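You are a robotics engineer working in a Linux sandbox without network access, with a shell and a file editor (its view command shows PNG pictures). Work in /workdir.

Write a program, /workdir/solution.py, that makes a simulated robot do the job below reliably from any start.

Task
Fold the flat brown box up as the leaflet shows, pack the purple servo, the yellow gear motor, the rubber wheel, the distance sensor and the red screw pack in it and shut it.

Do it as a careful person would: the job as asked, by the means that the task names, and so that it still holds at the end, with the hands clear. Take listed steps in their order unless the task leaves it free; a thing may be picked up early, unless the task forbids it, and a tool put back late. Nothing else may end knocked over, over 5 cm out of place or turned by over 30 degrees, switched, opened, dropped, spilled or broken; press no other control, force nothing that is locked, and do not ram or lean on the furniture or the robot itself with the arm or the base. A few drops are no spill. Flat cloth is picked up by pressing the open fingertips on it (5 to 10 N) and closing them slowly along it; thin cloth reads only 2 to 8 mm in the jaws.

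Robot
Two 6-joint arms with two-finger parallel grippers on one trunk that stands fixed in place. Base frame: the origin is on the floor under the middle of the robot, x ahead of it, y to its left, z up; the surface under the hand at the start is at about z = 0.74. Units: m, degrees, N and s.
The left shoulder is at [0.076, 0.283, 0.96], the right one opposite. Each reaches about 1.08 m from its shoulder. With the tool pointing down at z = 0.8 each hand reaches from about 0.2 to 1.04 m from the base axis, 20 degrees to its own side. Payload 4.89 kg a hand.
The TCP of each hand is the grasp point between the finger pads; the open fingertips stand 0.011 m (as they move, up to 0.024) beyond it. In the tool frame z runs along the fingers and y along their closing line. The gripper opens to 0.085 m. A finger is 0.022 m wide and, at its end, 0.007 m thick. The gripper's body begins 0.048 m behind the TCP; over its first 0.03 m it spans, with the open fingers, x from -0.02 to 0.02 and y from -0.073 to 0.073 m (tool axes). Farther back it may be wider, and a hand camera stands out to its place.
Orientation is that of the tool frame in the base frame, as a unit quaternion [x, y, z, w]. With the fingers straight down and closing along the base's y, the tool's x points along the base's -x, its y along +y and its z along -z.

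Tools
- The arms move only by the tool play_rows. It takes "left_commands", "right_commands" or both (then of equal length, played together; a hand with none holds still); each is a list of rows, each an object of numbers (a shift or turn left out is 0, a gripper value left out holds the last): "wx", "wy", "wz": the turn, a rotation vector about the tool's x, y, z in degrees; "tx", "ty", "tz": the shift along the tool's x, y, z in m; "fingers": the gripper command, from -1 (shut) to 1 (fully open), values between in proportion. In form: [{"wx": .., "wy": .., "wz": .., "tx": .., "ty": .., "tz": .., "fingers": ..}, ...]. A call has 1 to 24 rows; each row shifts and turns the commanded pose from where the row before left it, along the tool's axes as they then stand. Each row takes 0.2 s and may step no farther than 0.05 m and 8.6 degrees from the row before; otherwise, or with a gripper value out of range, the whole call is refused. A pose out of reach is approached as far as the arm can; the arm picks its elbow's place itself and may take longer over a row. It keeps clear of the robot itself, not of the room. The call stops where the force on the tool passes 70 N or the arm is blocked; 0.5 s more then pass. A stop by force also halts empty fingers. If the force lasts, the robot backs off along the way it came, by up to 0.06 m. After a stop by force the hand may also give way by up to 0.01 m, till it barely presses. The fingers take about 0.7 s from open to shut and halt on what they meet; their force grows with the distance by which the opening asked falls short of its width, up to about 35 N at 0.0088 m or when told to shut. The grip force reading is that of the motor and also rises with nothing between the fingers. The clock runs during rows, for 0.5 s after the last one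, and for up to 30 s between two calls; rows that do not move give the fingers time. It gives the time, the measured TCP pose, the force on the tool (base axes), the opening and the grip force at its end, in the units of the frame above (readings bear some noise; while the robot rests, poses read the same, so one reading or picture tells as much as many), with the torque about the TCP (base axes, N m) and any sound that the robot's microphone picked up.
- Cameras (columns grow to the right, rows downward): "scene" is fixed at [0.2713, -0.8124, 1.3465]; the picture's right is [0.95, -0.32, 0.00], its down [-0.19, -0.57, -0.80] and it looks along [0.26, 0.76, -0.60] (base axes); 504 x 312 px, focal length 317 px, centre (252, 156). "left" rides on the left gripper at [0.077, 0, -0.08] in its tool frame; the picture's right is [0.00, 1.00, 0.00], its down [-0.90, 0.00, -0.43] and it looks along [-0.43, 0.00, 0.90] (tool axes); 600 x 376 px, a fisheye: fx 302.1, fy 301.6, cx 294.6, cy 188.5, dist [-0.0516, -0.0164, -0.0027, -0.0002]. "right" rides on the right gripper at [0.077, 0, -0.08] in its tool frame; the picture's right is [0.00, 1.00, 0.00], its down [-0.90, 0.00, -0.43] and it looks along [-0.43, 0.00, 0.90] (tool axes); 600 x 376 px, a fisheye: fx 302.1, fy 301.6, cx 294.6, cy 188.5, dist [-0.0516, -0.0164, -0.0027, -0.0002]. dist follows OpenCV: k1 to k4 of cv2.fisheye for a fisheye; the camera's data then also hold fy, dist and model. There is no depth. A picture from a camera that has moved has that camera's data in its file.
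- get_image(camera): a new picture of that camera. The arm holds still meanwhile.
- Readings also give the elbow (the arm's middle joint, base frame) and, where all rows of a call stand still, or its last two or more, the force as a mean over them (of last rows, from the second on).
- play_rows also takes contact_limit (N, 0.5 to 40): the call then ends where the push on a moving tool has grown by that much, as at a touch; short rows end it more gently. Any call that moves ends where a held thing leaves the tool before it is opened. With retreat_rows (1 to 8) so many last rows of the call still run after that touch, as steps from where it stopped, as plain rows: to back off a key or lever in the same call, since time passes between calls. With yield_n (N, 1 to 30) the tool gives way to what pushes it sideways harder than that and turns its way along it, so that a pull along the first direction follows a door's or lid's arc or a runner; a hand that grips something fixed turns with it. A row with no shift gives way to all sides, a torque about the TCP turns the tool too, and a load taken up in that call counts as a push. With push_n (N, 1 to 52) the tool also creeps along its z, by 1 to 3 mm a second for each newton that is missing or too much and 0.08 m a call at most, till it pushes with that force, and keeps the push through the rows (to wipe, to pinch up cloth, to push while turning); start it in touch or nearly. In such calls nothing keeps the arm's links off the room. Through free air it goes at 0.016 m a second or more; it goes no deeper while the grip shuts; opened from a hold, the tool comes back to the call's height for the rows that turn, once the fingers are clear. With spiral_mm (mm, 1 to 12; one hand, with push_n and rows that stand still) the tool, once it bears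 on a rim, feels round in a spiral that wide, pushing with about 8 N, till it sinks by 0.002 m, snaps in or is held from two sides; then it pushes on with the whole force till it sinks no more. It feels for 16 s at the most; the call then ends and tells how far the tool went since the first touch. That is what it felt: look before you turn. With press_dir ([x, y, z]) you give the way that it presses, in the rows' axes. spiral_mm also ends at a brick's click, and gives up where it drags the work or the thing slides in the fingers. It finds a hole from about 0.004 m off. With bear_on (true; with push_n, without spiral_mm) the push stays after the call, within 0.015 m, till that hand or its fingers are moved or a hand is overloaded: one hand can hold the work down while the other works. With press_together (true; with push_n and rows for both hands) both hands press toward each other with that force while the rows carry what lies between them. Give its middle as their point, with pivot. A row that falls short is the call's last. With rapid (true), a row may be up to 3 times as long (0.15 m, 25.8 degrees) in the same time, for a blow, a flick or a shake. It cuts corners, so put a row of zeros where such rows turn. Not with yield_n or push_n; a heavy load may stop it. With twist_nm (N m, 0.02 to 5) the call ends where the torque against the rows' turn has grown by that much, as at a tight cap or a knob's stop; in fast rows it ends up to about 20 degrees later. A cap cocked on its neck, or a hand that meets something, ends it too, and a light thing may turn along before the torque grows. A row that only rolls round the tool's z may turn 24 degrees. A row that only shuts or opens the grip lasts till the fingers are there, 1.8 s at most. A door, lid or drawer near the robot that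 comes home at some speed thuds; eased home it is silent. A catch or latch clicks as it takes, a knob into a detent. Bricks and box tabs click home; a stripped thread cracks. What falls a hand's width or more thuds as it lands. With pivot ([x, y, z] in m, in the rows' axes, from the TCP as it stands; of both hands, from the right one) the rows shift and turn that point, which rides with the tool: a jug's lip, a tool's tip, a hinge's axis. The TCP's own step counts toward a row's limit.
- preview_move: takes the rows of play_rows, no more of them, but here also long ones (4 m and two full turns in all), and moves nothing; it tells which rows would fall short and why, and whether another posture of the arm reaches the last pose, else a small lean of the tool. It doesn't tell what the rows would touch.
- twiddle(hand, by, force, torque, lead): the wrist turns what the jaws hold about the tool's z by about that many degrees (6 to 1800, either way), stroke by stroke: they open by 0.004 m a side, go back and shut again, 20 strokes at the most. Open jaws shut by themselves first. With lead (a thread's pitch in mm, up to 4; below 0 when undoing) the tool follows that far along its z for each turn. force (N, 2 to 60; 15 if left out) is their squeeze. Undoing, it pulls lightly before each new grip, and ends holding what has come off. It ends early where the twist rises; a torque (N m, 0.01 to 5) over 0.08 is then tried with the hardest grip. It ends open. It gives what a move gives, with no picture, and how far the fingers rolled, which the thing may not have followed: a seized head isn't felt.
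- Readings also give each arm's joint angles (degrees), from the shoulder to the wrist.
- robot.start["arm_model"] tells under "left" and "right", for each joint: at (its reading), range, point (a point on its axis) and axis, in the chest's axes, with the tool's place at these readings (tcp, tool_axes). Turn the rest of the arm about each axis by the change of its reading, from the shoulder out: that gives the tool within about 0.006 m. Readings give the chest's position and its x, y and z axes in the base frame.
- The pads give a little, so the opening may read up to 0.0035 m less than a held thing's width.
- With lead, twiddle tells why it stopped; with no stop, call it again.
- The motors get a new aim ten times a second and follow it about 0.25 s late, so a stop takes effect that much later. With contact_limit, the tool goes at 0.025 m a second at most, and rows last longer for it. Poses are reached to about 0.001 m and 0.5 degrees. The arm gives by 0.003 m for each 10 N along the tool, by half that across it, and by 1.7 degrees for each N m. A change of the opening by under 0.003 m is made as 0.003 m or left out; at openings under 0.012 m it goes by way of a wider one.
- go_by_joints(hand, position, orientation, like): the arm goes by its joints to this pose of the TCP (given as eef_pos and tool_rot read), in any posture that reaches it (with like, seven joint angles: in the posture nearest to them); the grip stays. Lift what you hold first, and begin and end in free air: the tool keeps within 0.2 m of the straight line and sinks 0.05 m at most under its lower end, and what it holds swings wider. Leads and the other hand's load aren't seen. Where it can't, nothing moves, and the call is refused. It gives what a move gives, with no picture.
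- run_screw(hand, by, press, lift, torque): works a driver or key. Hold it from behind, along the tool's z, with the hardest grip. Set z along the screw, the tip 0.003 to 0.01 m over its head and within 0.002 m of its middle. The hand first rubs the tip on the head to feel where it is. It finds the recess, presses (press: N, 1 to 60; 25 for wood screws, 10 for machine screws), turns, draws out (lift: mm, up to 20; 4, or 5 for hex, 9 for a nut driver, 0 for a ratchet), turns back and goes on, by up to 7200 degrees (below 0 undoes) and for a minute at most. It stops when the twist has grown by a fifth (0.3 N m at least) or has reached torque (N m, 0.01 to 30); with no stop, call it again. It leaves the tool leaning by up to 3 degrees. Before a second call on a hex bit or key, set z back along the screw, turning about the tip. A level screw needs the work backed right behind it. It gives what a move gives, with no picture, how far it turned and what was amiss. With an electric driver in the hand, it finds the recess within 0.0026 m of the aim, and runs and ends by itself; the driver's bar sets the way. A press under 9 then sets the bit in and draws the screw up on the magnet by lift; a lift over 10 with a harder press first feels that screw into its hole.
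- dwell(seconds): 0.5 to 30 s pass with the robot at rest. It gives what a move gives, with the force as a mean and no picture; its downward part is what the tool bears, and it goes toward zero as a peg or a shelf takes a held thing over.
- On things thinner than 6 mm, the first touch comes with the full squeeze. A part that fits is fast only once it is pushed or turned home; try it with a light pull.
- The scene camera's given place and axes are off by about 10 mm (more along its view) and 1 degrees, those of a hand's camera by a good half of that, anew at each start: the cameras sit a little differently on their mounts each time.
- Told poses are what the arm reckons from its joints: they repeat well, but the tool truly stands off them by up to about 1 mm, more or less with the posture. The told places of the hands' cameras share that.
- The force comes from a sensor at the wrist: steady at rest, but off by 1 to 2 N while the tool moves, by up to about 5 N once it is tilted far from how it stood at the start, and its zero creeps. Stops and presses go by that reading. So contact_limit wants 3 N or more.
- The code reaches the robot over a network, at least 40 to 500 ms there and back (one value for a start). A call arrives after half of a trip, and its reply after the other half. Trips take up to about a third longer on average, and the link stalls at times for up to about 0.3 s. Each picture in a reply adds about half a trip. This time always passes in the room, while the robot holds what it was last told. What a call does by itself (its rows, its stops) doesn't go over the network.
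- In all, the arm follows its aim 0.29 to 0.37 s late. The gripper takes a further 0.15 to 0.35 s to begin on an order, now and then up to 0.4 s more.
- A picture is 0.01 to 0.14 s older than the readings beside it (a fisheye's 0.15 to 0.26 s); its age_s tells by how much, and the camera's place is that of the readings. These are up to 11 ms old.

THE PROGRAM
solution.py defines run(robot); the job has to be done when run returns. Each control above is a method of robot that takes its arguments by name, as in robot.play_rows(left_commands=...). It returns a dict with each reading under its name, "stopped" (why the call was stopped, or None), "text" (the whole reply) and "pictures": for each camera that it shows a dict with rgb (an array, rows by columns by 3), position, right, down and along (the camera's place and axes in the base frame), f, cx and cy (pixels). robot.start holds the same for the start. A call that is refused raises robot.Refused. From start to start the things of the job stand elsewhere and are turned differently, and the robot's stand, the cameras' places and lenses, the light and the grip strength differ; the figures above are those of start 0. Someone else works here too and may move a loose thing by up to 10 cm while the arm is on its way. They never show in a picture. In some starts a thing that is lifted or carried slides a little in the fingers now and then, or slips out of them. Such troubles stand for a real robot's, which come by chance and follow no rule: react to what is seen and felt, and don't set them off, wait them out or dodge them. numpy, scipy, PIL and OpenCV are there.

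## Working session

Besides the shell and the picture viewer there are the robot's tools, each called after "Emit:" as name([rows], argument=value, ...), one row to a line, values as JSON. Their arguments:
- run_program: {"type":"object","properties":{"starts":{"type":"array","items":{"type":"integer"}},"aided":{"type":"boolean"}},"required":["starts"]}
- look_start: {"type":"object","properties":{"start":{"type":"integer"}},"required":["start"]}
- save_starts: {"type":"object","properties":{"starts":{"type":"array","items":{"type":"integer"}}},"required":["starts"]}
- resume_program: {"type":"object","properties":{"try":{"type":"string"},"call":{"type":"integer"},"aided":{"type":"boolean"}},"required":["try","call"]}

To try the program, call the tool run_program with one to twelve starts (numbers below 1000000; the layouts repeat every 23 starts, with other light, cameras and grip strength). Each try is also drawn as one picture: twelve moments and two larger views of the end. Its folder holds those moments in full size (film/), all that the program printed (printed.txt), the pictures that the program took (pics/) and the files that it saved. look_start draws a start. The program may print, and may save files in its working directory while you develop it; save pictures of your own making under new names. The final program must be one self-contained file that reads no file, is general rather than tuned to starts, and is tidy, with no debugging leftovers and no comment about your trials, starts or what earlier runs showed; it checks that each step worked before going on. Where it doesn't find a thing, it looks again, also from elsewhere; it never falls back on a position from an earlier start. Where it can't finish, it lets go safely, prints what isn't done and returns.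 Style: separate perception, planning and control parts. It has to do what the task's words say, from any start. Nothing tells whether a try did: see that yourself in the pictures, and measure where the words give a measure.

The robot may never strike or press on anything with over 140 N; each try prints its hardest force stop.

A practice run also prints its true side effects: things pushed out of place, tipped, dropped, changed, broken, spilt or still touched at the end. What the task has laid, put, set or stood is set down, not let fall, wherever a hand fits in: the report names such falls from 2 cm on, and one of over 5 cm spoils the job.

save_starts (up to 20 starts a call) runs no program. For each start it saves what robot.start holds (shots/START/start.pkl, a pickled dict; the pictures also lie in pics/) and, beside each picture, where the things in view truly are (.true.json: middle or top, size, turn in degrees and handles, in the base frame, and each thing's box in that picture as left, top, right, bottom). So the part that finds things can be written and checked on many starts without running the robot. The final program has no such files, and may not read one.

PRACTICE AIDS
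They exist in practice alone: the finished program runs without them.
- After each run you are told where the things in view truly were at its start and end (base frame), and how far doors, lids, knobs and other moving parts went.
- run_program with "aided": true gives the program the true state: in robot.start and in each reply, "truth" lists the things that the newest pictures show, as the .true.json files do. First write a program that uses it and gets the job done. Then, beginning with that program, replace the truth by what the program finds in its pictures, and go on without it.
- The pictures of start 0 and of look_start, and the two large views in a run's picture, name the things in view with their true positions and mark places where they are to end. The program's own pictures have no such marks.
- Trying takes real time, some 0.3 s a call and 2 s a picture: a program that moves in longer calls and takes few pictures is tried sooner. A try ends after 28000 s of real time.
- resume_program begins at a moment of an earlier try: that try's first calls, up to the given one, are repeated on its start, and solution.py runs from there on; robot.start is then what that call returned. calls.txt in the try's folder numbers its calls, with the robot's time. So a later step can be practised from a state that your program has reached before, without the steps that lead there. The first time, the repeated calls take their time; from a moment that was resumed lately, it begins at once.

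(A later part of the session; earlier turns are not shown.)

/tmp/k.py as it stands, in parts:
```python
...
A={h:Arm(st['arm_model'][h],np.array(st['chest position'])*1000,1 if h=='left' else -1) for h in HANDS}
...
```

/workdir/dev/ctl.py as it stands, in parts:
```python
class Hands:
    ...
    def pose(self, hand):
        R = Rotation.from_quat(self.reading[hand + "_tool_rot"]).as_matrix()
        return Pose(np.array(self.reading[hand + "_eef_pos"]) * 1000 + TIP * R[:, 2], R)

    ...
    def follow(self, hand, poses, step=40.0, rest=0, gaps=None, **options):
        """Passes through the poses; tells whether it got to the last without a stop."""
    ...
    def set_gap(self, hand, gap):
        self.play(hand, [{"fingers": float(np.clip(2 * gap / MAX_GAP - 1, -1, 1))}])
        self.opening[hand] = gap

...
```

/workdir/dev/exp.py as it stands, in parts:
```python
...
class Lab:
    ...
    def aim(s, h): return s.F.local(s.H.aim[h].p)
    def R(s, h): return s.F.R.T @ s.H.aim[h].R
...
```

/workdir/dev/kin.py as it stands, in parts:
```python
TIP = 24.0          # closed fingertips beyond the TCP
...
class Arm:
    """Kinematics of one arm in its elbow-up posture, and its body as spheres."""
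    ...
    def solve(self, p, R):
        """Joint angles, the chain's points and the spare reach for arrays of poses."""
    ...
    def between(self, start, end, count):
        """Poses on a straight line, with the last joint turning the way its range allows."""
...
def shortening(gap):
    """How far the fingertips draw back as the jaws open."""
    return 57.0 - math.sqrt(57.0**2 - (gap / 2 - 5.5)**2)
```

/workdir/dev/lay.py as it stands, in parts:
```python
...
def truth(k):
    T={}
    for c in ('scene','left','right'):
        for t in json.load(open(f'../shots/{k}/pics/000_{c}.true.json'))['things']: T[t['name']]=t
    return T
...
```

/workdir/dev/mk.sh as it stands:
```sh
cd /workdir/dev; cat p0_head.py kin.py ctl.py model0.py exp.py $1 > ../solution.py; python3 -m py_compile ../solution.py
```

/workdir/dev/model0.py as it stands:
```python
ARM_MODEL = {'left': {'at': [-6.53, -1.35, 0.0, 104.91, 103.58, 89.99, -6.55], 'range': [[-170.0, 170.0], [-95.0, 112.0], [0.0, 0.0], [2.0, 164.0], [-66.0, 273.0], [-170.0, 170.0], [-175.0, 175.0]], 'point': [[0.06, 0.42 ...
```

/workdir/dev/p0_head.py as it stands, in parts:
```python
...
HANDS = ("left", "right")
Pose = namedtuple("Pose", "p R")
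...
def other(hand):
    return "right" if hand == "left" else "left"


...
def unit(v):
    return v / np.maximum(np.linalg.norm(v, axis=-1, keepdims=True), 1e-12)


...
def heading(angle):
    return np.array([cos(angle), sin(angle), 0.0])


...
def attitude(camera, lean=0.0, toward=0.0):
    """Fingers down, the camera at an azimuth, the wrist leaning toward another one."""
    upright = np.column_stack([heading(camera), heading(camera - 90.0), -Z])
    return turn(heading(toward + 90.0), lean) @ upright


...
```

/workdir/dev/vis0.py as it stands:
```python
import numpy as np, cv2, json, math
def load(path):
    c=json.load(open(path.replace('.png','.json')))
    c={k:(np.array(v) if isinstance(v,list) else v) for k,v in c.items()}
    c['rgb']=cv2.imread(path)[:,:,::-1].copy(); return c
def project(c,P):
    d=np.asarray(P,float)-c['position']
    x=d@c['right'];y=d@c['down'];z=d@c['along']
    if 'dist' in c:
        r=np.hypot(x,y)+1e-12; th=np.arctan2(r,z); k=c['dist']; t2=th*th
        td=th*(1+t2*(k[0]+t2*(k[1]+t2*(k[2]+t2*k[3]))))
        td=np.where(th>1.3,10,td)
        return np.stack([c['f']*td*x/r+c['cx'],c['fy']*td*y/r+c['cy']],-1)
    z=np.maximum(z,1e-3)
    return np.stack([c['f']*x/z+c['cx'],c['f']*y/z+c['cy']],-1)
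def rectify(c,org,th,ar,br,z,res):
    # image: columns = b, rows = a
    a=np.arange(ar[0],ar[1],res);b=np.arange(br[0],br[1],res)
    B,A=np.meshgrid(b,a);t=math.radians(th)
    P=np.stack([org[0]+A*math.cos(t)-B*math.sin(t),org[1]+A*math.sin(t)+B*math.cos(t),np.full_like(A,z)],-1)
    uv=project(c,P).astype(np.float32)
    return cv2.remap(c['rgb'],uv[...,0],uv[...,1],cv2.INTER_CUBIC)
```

View /tmp/l0.png

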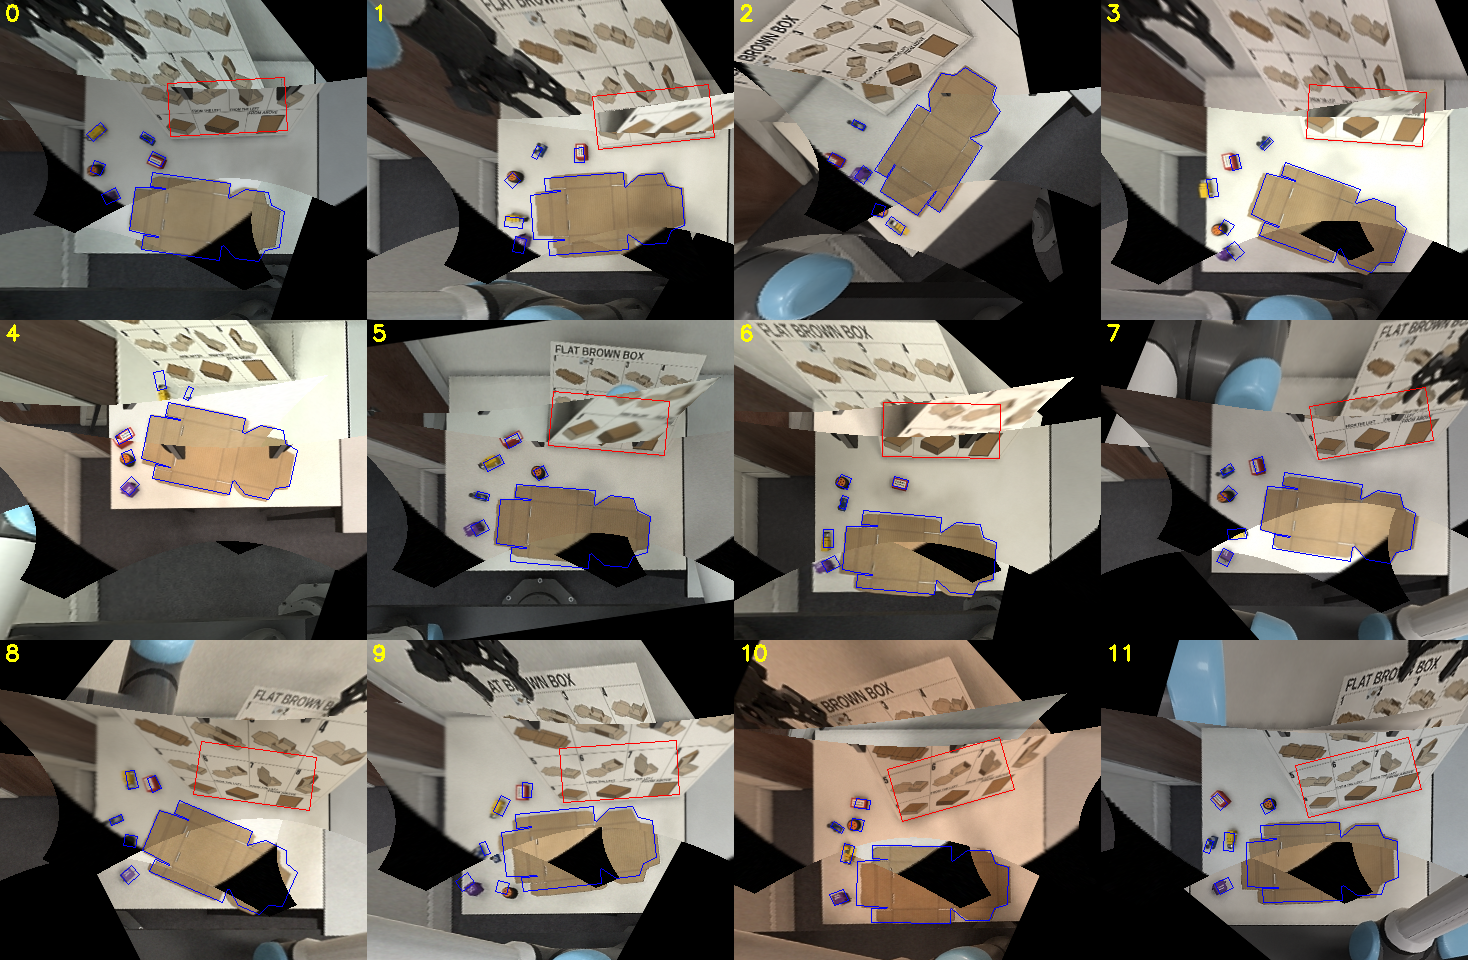

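View /tmp/l1.png

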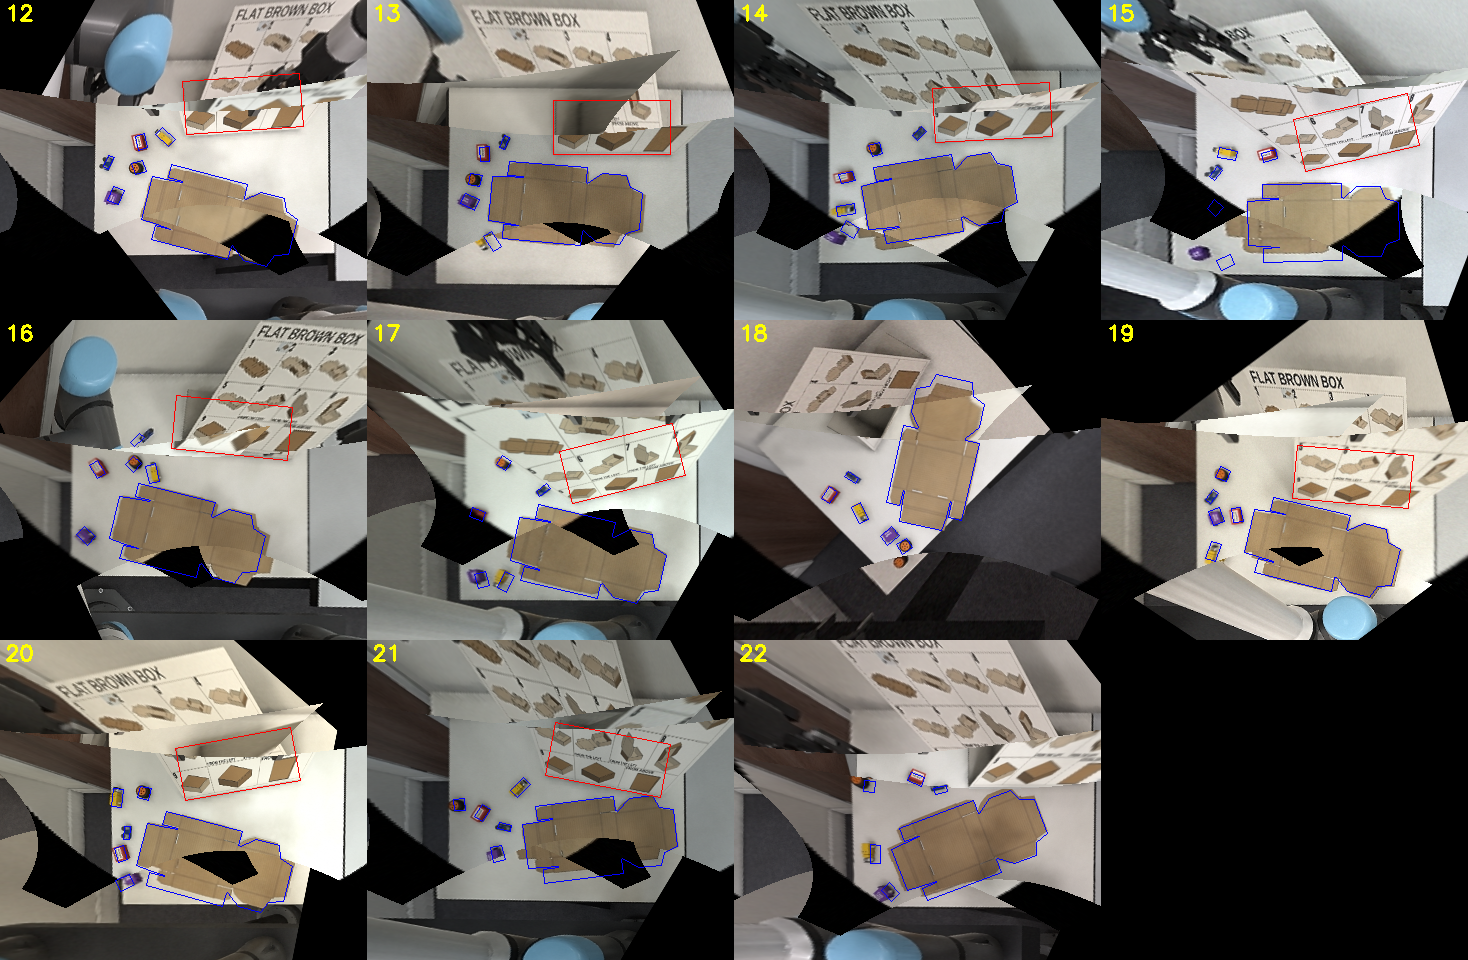

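```bash
cd /workdir/dev; cat > body0.py <<'EOF'

def spheres(arm, p, R, gap=0.0):
    joints, c, spare = arm.solve(p, R)
    n, E, K, C, w = c['inward'], c['elbow'], c['knee'], c['centre'], c['w']
    B = np.broadcast_to(arm.base, E.shape); K0 = K - arm.offset * n + 7 * n
    out = []
    def rod(name, a, b, r, k):
        for s in np.linspace(0, 1, k): out.append((name, a + s * (b - a), r))
    rod('base', B - 100 * Z, B + 20 * Z, 60, 3)
    rod('shoulder', B + 38 * n, B + 158 * n, 60, 3)
    rod('upper', B + 138 * n + 0.12 * (E - B), B + 138 * n + 0.9 * (E - B), 50, 8)
    rod('elbow', E + 27 * n, E + 147 * n, 55, 3)
    rod('fore', E + 7 * n + 0.1 * (K0 - E - 7 * n), K0 - 0.08 * (K0 - E - 7 * n), 38, 9)
    rod('w1', K0 - 25 * n, K0 + 90 * n, 40, 4)
    rod('w2', K - 10 * w, K + 70 * w, 40, 3)
    al = R[..., 2]
    rod('w3', C - 20 * al, C + 115 * al, 40, 5)
    for name, x, y, h, r in [('body', 0, 0, 103, 36), ('house', -33, 0, 130, 24), ('cam', 50, 0, 125, 18), ('cam', 80, 16, 120, 19), ('cam', 80, -16, 120, 19)] + \
            [(nm, 0, sg * (y + k * gap / 2), h + k * shortening(gap), r) for sg in (1, -1) for nm, y, h, r, k in (('link', 45, 92, 20, 0.2), ('link', 28, 70, 19, 0.6), ('knuckle', 13, 50, 14, 1), ('finger', 1, 32, 12, 1), ('finger', 1, 12, 12, 1))]:
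        out.append((name, p + x * R[..., 0] + y * R[..., 1] - h * al, r))
    return [o[0] for o in out], np.stack([o[1] for o in out], -2), np.array([o[2] for o in out], float), joints, spare
EOF
cat > e23.py <<'EOF'
def run(robot):
    import pickle
    s = Lab(robot, (0, 0), 0); rng = np.random.default_rng(1); H = s.H
    for k in HANDS: H.set_gap(k, 0)
    park = {'left': Pose(np.array([400, 520, 1080.]), attitude(180)), 'right': Pose(np.array([400, -560, 1080.]), attitude(180))}
    for h in HANDS: H.follow(h, [Pose(np.r_[H.aim[h].p[:2], 1080], H.aim[h].R), park[h]], rest=2); H.aim[h] = H.pose(h)
    def prev(legs):
        last = dict(H.aim); rows = {h: [] for h in HANDS}
        for h, e in legs:
            a = last[h]; d = a.R.T @ ((e.p - TIP * e.R[:, 2]) - (a.p - TIP * a.R[:, 2])) / 1000
            w = Rotation.from_matrix(a.R.T @ e.R).as_rotvec(degrees=True)
            rows[h].append({k: float(v) for k, v in zip(("tx", "ty", "tz", "wx", "wy", "wz"), [*d, *w])}); rows[other(h)].append({}); last[h] = e
        return robot.preview_move(left_commands=rows['left'], right_commands=rows['right'])['text']
    def rand(h, p, lean):
        while True:
            e = Pose(np.array(p), attitude(rng.uniform(0, 360), rng.uniform(0, lean), rng.uniform(0, 360)))
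            j, _, sp = s.A[h].solve(*e)
            if abs(j[5]) < 150 and sp > 10: return e
    out = []
    for k in range(1100):
        h = HANDS[k % 2]; sg = 1 if h == 'left' else -1
        if k < 500:
            y = rng.uniform(-480, 200); e = rand(h, (480, y, rng.uniform(745, 900)), 50)
            legs = [(h, q) for q in s.A[h].between(H.aim[h], e, 3)] + [(h, Pose(e.p + [-480, rng.uniform(-100, 100), 0], e.R))]
        else:
            o = other(h); g = rand(o, (rng.uniform(300, 620), rng.uniform(-330, 50), 745), 35)
            d = heading(sg * 90 + rng.uniform(-70, 70)) * 330 + Z * rng.uniform(0, 100)
            if (g.p + d)[0] < 280: continue
            e = rand(h, g.p + d, 35)
            legs = [(o, q) for q in s.A[o].between(H.aim[o], g, 3)] + [(h, q) for q in s.A[h].between(H.aim[h], e, 3)] + [(h, Pose(e.p - 1.3 * d * [1, 1, 0.7], e.R))]
        try: out.append(([(a, q.p, q.R) for a, q in legs], prev(legs)))
        except robot.Refused as x: pass
    pickle.dump(([(h, H.aim[h].p, H.aim[h].R) for h in HANDS], out), open('probe.pkl', 'wb')); print(len(out))
EOF
sh mk.sh e23.py
```

```text
(no output)
```

Emit:
run_program(starts=[0], aided=true)

```text
start 0: the program ran to its end; ended at 57 s after 945 calls; force stops 0; side effects: none; picture: runs/037_start0/film.png
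truly, at the start (base frame, m): flat brown box middle [0.423, -0.108, 0.741], turned 172.0 degrees; purple servo middle [0.495, 0.162, 0.75], turned 114.0 degrees; flat brown box inside top [0.423, -0.11, 0.743], turned 172.0 degrees; yellow gear motor middle [0.727, 0.214, 0.749], turned 131.0 degrees; rubber wheel middle [0.597, 0.21, 0.749], turned 67.0 degrees; distance sensor middle [0.707, 0.032, 0.749], turned -121.0 degrees; red screw pack middle [0.629, -0.004, 0.749], turned 67.0 degrees; box leaflet middle [0.817, -0.257, 0.873], turned -87.0 degrees; flat brown box left back ear middle [0.519, -0.235, 0.741], turned to 0.0 degrees (shut 90.0, open 0.0); flat brown box left side middle [0.535, -0.124, 0.741], turned to -0.0 degrees (shut 90.0, open 0.0); flat brown box left lid wing middle [0.494, -0.345, 0.741], turned to 0.0 degrees (shut 90.0, open 0.0); flat brown box left front ear middle [0.551, -0.013, 0.741], turned to -0.0 degrees (shut 90.0, open 0.0); flat brown box back wall middle [0.407, -0.221, 0.741], turned to -0.0 degrees (shut 90.0, open 0.0); flat brown box lid middle [0.392, -0.327, 0.741], turned to 0.0 degrees (shut 90.0, open 0.0); flat brown box inner wall middle [0.447, 0.063, 0.741], turned to -0.0 degrees (shut 90.0, open 0.0); flat brown box lid flap middle [0.378, -0.43, 0.741], turned to 0.0 degrees (shut 90.0, open 0.0)
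truly, at the end (base frame, m): flat brown box middle [0.423, -0.108, 0.741], turned 172.0 degrees; purple servo middle [0.495, 0.162, 0.75], turned 114.0 degrees; flat brown box inside top [0.423, -0.11, 0.743], turned 172.0 degrees; yellow gear motor middle [0.727, 0.214, 0.749], turned 131.0 degrees; rubber wheel middle [0.597, 0.21, 0.749], turned 67.0 degrees; distance sensor middle [0.707, 0.032, 0.749], turned -121.0 degrees; red screw pack middle [0.629, -0.004, 0.749], turned 67.0 degrees; flat brown box lid flap middle [0.378, -0.43, 0.741], turned to 0.0 degrees (shut 90.0, open 0.0); flat brown box lid middle [0.392, -0.327, 0.741], turned to 0.0 degrees (shut 90.0, open 0.0); flat brown box left lid wing middle [0.494, -0.345, 0.741], turned to 0.0 degrees (shut 90.0, open 0.0); flat brown box right lid wing middle [0.29, -0.317, 0.741], turned to 0.0 degrees (shut 90.0, open 0.0)
truly, parts that move: flat brown box left back ear turns from 90 (shut) to 0 (open) degrees: 0 at the start, 0 to 0 on the way, 0 at the end; flat brown box left side turns from 90 (shut) to 0 (open) degrees: -0 at the start, -0 to -0 on the way, -0 at the end; flat brown box left lid wing turns from 90 (shut) to 0 (open) degrees: 0 at the start, 0 to 0 on the way, 0 at the end; flat brown box left front ear turns from 90 (shut) to 0 (open) degrees: -0 at the start, -0 to -0 on the way, -0 at the end; flat brown box back wall turns from 90 (shut) to 0 (open) degrees: -0 at the start, -0 to -0 on the way, -0 at the end; flat brown box lid turns from 90 (shut) to 0 (open) degrees: 0 at the start, 0 to 0 on the way, 0 at the end; flat brown box inner wall turns from 90 (shut) to 0 (open) degrees: -0 at the start, -0 to -0 on the way, -0 at the end; flat brown box lid flap turns from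 90 (shut) to 0 (open) degrees: 0 at the start, 0 to 0 on the way, 0 at the end
941
```

```bash
cd /workdir/runs/037_start0; ls; python3 - <<'EOF'
import pickle,re,collections,glob
P,out=pickle.load(open(glob.glob('**/probe.pkl',recursive=True)[0],'rb'))
print(out[3][1][:700]); print(out[700][1][:700])
print(collections.Counter(re.sub(r'[-\d.]+','#',m) for l,t in out for m in re.findall(r'\(row \d+: ([^;)]*)',t)[:1]).most_common())
EOF
```

```text
calls.txt
film
film.png
pics
printed.txt
probe.pkl
solution.py
right hand would fall short: row 4 (row 4: the arm would meet the robot's body; short by 0.378 m and 0.0 degrees; no clear posture reaches the last pose from here)
right hand would fall short: row 7 (row 7: the arm would meet the other arm; short by 0.143 m and 0.0 degrees; another posture of the arm reaches the last pose)
[('the arm would meet the other arm', 499), ("the arm would meet the robot's body", 271), ('joint # at its end (# is at the shoulder', 23)]
```

```bash
cd /workdir/dev; cat > fitc.py <<'EOF'
exec(open('p0_head.py').read()+open('kin.py').read()+open('model0.py').read()+open('body0.py').read())
import pickle,re,collections
np.set_printoptions(suppress=True,precision=0,linewidth=200)
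A={h:Arm(ARM_MODEL[h],np.array([0,0,960.]),1 if h=='left' else -1) for h in HANDS}
P,out=pickle.load(open('../runs/037_start0/probe.pkl','rb'))
rows=[]
for legs,t in out:
    m=re.search(r'\(row (\d+): ([^;]*); short by ([\d.]+) m',t)
    if not m or int(m[1])!=len(legs) or 'joint' in m[2]: continue
    st={h:(p,R) for h,p,R in P}
    for h,p,R in legs[:-1]: st[h]=(p,R)
    h,p,R=legs[-1]; d=unit(p-st[h][0]); st[h]=(p-d*float(m[3])*1000,R)
    S={k:spheres(A[k],*st[k]) for k in HANDS}
    n,c,r,j,_=S[h]; n2,c2,r2,_,_=S[other(h)]
    D=np.linalg.norm(c[:,None]-c2[None],axis=-1)-r[:,None]-r2; i,k=np.unravel_index(D.argmin(),D.shape)
    own=[q for q,x in enumerate(n) if x in('base','shoulder','upper')]; far=[q for q,x in enumerate(n) if x not in('base','shoulder','upper','elbow','fore')]
    D2=np.linalg.norm(c[own][:,None]-c[far][None],axis=-1)-r[own][:,None]-r[far]; a,b=np.unravel_index(D2.argmin(),D2.shape)
    rows.append((m[2][18:],h,D.min(),n[i],n2[k],D2.min(),n[own[a]],n[far[b]],c,r,n))
G=collections.defaultdict(list)
for r in rows:
    if 'other' in r[0]: G[tuple(sorted(r[3:5]))].append(r[2])
for k,v in sorted(G.items(),key=lambda kv:-len(kv[1])): print(k,len(v),np.percentile(v,[0,50,90,100]))
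G=collections.defaultdict(list); tr=[]
for r in rows:
    if 'body' in r[0]:
        if r[5]<45: G[r[6:8]].append(r[5])
        else: tr.append(r)
print('own')
for k,v in sorted(G.items(),key=lambda kv:-len(kv[1])): print(k,len(v),np.percentile(v,[0,50,90,100]))
print(len(tr))
def bd(c,r,lo,hi): return (np.linalg.norm(np.maximum(np.maximum(lo-c,c-hi),0),axis=-1)-r)[6:]
L=[]
for r in tr:
    c,rr,n=r[8:]; i=14+np.argmin((c[14:,0]-rr[14:])+1000*(abs(c[14:,1])>330)+1000*(c[14:,2]>1100)); L.append((round(c[i,1]),round(c[i,2]),round(c[i,0]-rr[i]),n[i]))
print(sorted(L)[::3])
pickle.dump(tr,open('/tmp/tr.pkl','wb'))
EOF
python3 fitc.py
```

```text
('w2', 'w3') 59 [-64.   5.  15.  20.]
('cam', 'w3') 59 [-52. -30.  -6.  17.]
('body', 'link') 54 [-54. -37. -16.   1.]
('cam', 'shoulder') 37 [-7.  7. 17. 24.]
('body', 'cam') 29 [-50. -32. -14.  -4.]
('w3', 'w3') 29 [-43.   4.   7.   8.]
('shoulder', 'w2') 28 [ 1.  8. 25. 40.]
('shoulder', 'w3') 27 [ 1. 13. 24. 27.]
('link', 'link') 23 [-36. -20.  -6.  18.]
('link', 'w3') 18 [-37. -23.  -9.  -1.]
('link', 'shoulder') 17 [ 1.  7. 21. 22.]
('body', 'body') 17 [-57. -47. -34. -30.]
('house', 'w3') 17 [-46. -30.  -6.   2.]
('cam', 'link') 16 [-31. -17.  -2.   4.]
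('house', 'link') 14 [-41. -29.   0.   2.]
('house', 'shoulder') 11 [ 3. 13. 20. 25.]
('body', 'house') 10 [-44. -33. -22.  -9.]
('cam', 'house') 7 [-26. -16.  -1.   0.]
('upper', 'w2') 6 [-2. 17. 33. 37.]
('upper', 'w3') 4 [ 1. 25. 26. 26.]
('cam', 'cam') 4 [-28. -23. -11.  -6.]
('house', 'house') 3 [-35. -31. -28. -28.]
('knuckle', 'link') 2 [-28. -24. -22. -21.]
('finger', 'finger') 1 [-14. -14. -14. -14.]
('cam', 'finger') 1 [-14. -14. -14. -14.]
own
('upper', 'w2') 63 [35. 41. 43. 44.]
('shoulder', 'link') 25 [11. 25. 30. 33.]
('shoulder', 'cam') 18 [-10.  21.  27.  28.]
('base', 'w1') 16 [39. 39. 42. 42.]
('shoulder', 'house') 3 [28. 28. 36. 37.]
125
[(-584, 1010, 148, 'w1'), (-221, 1031, 55, 'w2'), (-197, 1047, 136, 'w2'), (-181, 1036, 100, 'w2'), (-174, 1043, 69, 'w2'), (-151, 1042, -131, 'w3'), (-148, 968, -55, 'link'), (-128, 1037, -58, 'w2'), (-111, 935, -58, 'link'), (-101, 906, 132, 'cam'), (-98, 1059, 49, 'w2'), (-94, 974, -65, 'link'), (-85, 1061, 62, 'w2'), (-73, 1066, 75, 'w2'), (-64, 923, -81, 'cam'), (-57, 998, -58, 'w2'), (-51, 985, -82, 'cam'), (-36, 970, 13, 'w2'), (-26, 1051, 110, 'w2'), (-15, 1028, -58, 'w2'), (-3, 1042, 79, 'w2'), (1, 1074, -58, 'w2'), (4, 1069, 60, 'w2'), (10, 1077, -57, 'w2'), (12, 974, -68, 'cam'), (32, 1085, 207, 'fore'), (44, 986, -61, 'w2'), (47, 958, -63, 'link'), (52, 979, -75, 'cam'), (53, 1040, 2, 'w2'), (61, 1010, -93, 'cam'), (67, 1006, -55, 'w2'), (88, 953, -74, 'cam'), (95, 931, -77, 'cam'), (103, 763, 165, 'finger'), (108, 995, -49, 'cam'), (126, 877, 152, 'link'), (136, 1029, 35, 'w2'), (145, 1024, 13, 'w2'), (171, 1034, -80, 'w2'), (196, 907, 28, 'w2'), (237, 1031, 80, 'w2')]
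```

```bash
cd /workdir/dev
cat > /tmp/slots.py <<'EOF'
import numpy as np, itertools
from scipy.optimize import minimize
S=np.array([(54,42),(65,36),(41,41),(46,22),(52,34)])/2
def gap(c1,h1,c2,h2):
    d=abs(c1-c2)-h1-h2
    return np.linalg.norm(np.maximum(d,0))+min(d.max(),0)
def cl(x,o):
    c=x[:10].reshape(5,2); H=[s[::-1] if k else s for s,k in zip(S,o)]; out=[]
    F=[np.array([11,s[1]+16]) for s in S]; F=[f[::-1] if k else f for f,k in zip(F,o)]
    for i in range(5):
        out+=[73+4-abs(c[i,0])-H[i][0],66+4-c[i,1]-H[i][1],70+4+c[i,1]-H[i][1],85-abs(c[i,0])-F[i][0],78.7-c[i,1]-F[i][1],80.5+c[i,1]-F[i][1]]
        for j in range(i): out+=[gap(c[i],H[i],c[j],H[j])-1,gap(c[i],F[i],c[j],H[j]),gap(c[j],F[j],c[i],H[i])+5]
    return np.array(out)
rng=np.random.default_rng(0); R=[]
for t in range(420):
    o=rng.integers(0,2,5); x=np.r_[rng.uniform(-55,55,10),0]
    r=minimize(lambda x:-x[10],x,constraints=dict(type='ineq',fun=lambda x:cl(x,o)-x[10]),method='SLSQP',options=dict(maxiter=40))
    R.append((round(cl(r.x,o).min(),1),o.tolist(),r.x[:10].round().astype(int).tolist()))
for r in sorted(R)[::-1][:6]: print(r)
EOF
timeout 500 python3 /tmp/slots.py; python3 - <<'EOF'
import os; os.chdir('/workdir/dev'); __name__='x'
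exec(open('lay.py').read())
print({truth(k)['flat brown box']['centre'][2] for k in range(23)})
for n in ('purple servo','yellow gear motor','rubber wheel','distance sensor','red screw pack','box leaflet','flat brown box'):
    print(n,{tuple(truth(k)[n]['size']) for k in range(23) if n in truth(k)},{truth(k)[n]['tilt'] for k in range(23) if n in truth(k)})
print(pickle.load(open('../shots/0/start.pkl','rb'))['pictures']['left'].keys())
EOF
```

```text
(np.float64(4.7), [1, 1, 0, 1, 0], [42, -40, 46, 32, -30, -36, -3, 13, -46, 41])
(np.float64(4.0), [1, 0, 1, 1, 1], [44, -39, -33, 41, -18, -42, -54, -5, 47, 39])
(np.float64(3.9), [1, 1, 0, 0, 1], [-12, 39, 47, 21, -12, -40, -50, -4, 45, -44])
(np.float64(3.5), [1, 1, 1, 1, 0], [-33, -38, 47, -38, -45, 14, 6, 9, 47, 36])
(np.float64(3.5), [0, 1, 1, 0, 0], [46, 18, -47, -38, -45, 46, -8, 10, 11, -42])
(np.float64(3.5), [0, 1, 0, 1, 1], [-20, 38, -47, -20, 33, 27, 55, -30, 7, -41])
{0.741}
purple servo {(0.054, 0.042, 0.02)} {0}
yellow gear motor {(0.065, 0.036, 0.019)} {0}
rubber wheel {(0.041, 0.041, 0.018)} {0}
distance sensor {(0.046, 0.022, 0.018)} {0}
red screw pack {(0.052, 0.034, 0.018)} {0}
box leaflet {(0.42, 0.193, 0.265)} {0}
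flat brown box {(0.173, 0.173, 0.003)} {0}
dict_keys(['position', 'right', 'down', 'along', 'f', 'cx', 'cy', 'fy', 'dist', 'model', 'age_s', 'rgb'])
```

```bash
cd /workdir; ls; ls dev; cat dev/p0_head.py; cat dev/kin.py
```

```text
__pycache__
dev
pics
runs
shots
solution.py
start0
base0.py
base1.py
body0.py
caps0.py
ctl.py
e1.py
e10.py
e11.py
e12.py
e13.py
e14.py
e15.py
e16.py
e17.py
e18.py
e19.py
e2.py
e20.py
e21.py
e22.py
e23.py
e3.py
e4.py
e5.py
e6.py
e7.py
e8.py
e9.py
exp.py
fitc.py
kin.py
last.sh
lay.py
lid0.py
mk.sh
model0.py
mont.py
p0_head.py
vis0.py
"""Fold a flat mailer box, pack five parts into it and shut it, with two arms.

All lengths are millimetres, all angles degrees. The box frame has its origin in
the middle of the box's floor on the table: a runs across the box, b toward its
front wall, z up. A hand's pose is that of its closed fingertips.
"""
import itertools
import math
from collections import namedtuple

import cv2
import numpy as np
from scipy.optimize import least_squares
from scipy.spatial.transform import Rotation

X, Y, Z = np.eye(3)
HANDS = ("left", "right")
Pose = namedtuple("Pose", "p R")


class Trouble(Exception):
    """A step could not be done."""


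def other(hand):
    return "right" if hand == "left" else "left"


def sin(angle):
    return np.sin(np.radians(angle))


def cos(angle):
    return np.cos(np.radians(angle))


def unit(v):
    return v / np.maximum(np.linalg.norm(v, axis=-1, keepdims=True), 1e-12)


def wrap(angle):
    return (angle + 180.0) % 360.0 - 180.0


def turn(axis, angle):
    return Rotation.from_rotvec(unit(np.asarray(axis, float)) * math.radians(angle)).as_matrix()


def heading(angle):
    return np.array([cos(angle), sin(angle), 0.0])


def azimuth(v):
    return math.degrees(math.atan2(v[1], v[0]))


def attitude(camera, lean=0.0, toward=0.0):
    """Fingers down, the camera at an azimuth, the wrist leaning toward another one."""
    upright = np.column_stack([heading(camera), heading(camera - 90.0), -Z])
    return turn(heading(toward + 90.0), lean) @ upright


class Frame:
    """A level frame: an origin and a turn about the vertical."""

    def __init__(self, origin, angle):
        self.origin = np.array(origin, float)
        self.angle = float(angle)
        self.R = turn(Z, angle)

    def point(self, local):
        return self.origin + np.asarray(local, float) @ self.R.T

    def local(self, point):
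        return (np.asarray(point, float) - self.origin) @ self.R

    def pose(self, local, R):
        return Pose(self.point(local), self.R @ R)


TIP = 24.0          # closed fingertips beyond the TCP
MAX_GAP = 85.0


class Arm:
    """Kinematics of one arm in its elbow-up posture, and its body as spheres."""

    def __init__(self, model, chest, side):
        point = np.array(model["point"]) * 1000 + chest
        self.side = side
        self.base = point[0]
        self.upper = np.linalg.norm(np.cross(point[3] - point[1], model["axis"][1]))
        self.fore = np.linalg.norm(point[4] - point[3])
        self.offset = abs((point[5] - point[0]) @ np.array(model["axis"][1]))
        self.wrist = np.hypot(*(point[6] - point[5])[:2])
        self.tool = point[5][2] - model["tcp"][2] * 1000 - chest[2] + TIP
        self.range = np.delete(np.array(model["range"]), 2, axis=0)

    def solve(self, p, R):
        """Joint angles, the chain's points and the spare reach for arrays of poses."""
        along = R[..., 2]
        centre = p - self.tool * along
        d = centre - self.base
        radius = np.maximum(np.hypot(d[..., 0], d[..., 1]), self.offset + 1)
        psi = np.arctan2(d[..., 1], d[..., 0]) + self.side * np.arcsin(self.offset / radius)
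        out = np.stack([np.cos(psi), np.sin(psi), 0 * psi], -1)
        inward = -self.side * np.cross(Z, out)
        w = unit(np.cross(along, np.cross(Z, out)))
        knee = centre - self.wrist * w
        r, z = np.sum((knee - self.base) * out, -1), (knee - self.base)[..., 2]
        span = np.hypot(r, z)
        bend = np.arccos(np.clip((span**2 - self.upper**2 - self.fore**2) / (2 * self.upper * self.fore), -1, 1))
        lift = np.arctan2(r, z) - np.arctan2(self.fore * np.sin(bend), self.upper + self.fore * np.cos(bend))
        pitch = lift + bend + np.pi / 2 - np.arctan2(np.sum(w * out, -1), w[..., 2])
        swing = np.arccos(np.clip(np.sum(along * inward, -1), -1, 1))
        roll = self.side * np.arctan2(-np.sum(w * R[..., 1], -1), -np.sum(w * R[..., 0], -1))
        joints = np.degrees(np.stack([-self.side * psi, lift, bend, pitch, swing, roll], -1))
        elbow = self.base + self.upper * (np.sin(lift)[..., None] * out + np.cos(lift)[..., None] * Z)
        chain = dict(inward=inward, elbow=elbow, knee=knee, centre=centre, w=w)
        return joints, chain, self.upper + self.fore - span

    def posed(self, p, along, roll):
        """The pose with the given fingertip place, finger direction and last joint angle."""
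        w = self.solve(p, np.column_stack([X, Y, along]))[1]["w"]
        x = turn(along, -self.side * roll) @ -w
        return Pose(p, np.column_stack([x, np.cross(along, x), along]))

    def between(self, start, end, count):
        """Poses on a straight line, with the last joint turning the way its range allows."""
        rolls = [self.solve(*pose)[0][5] for pose in (start, end)]
        return [self.posed(start.p + s * (end.p - start.p),
                           unit(start.R[:, 2] + s * (end.R[:, 2] - start.R[:, 2])),
                           rolls[0] + s * (rolls[1] - rolls[0]))
                for s in np.linspace(0, 1, count + 1)[1:]]


def shortening(gap):
    """How far the fingertips draw back as the jaws open."""
    return 57.0 - math.sqrt(57.0**2 - (gap / 2 - 5.5)**2)
```

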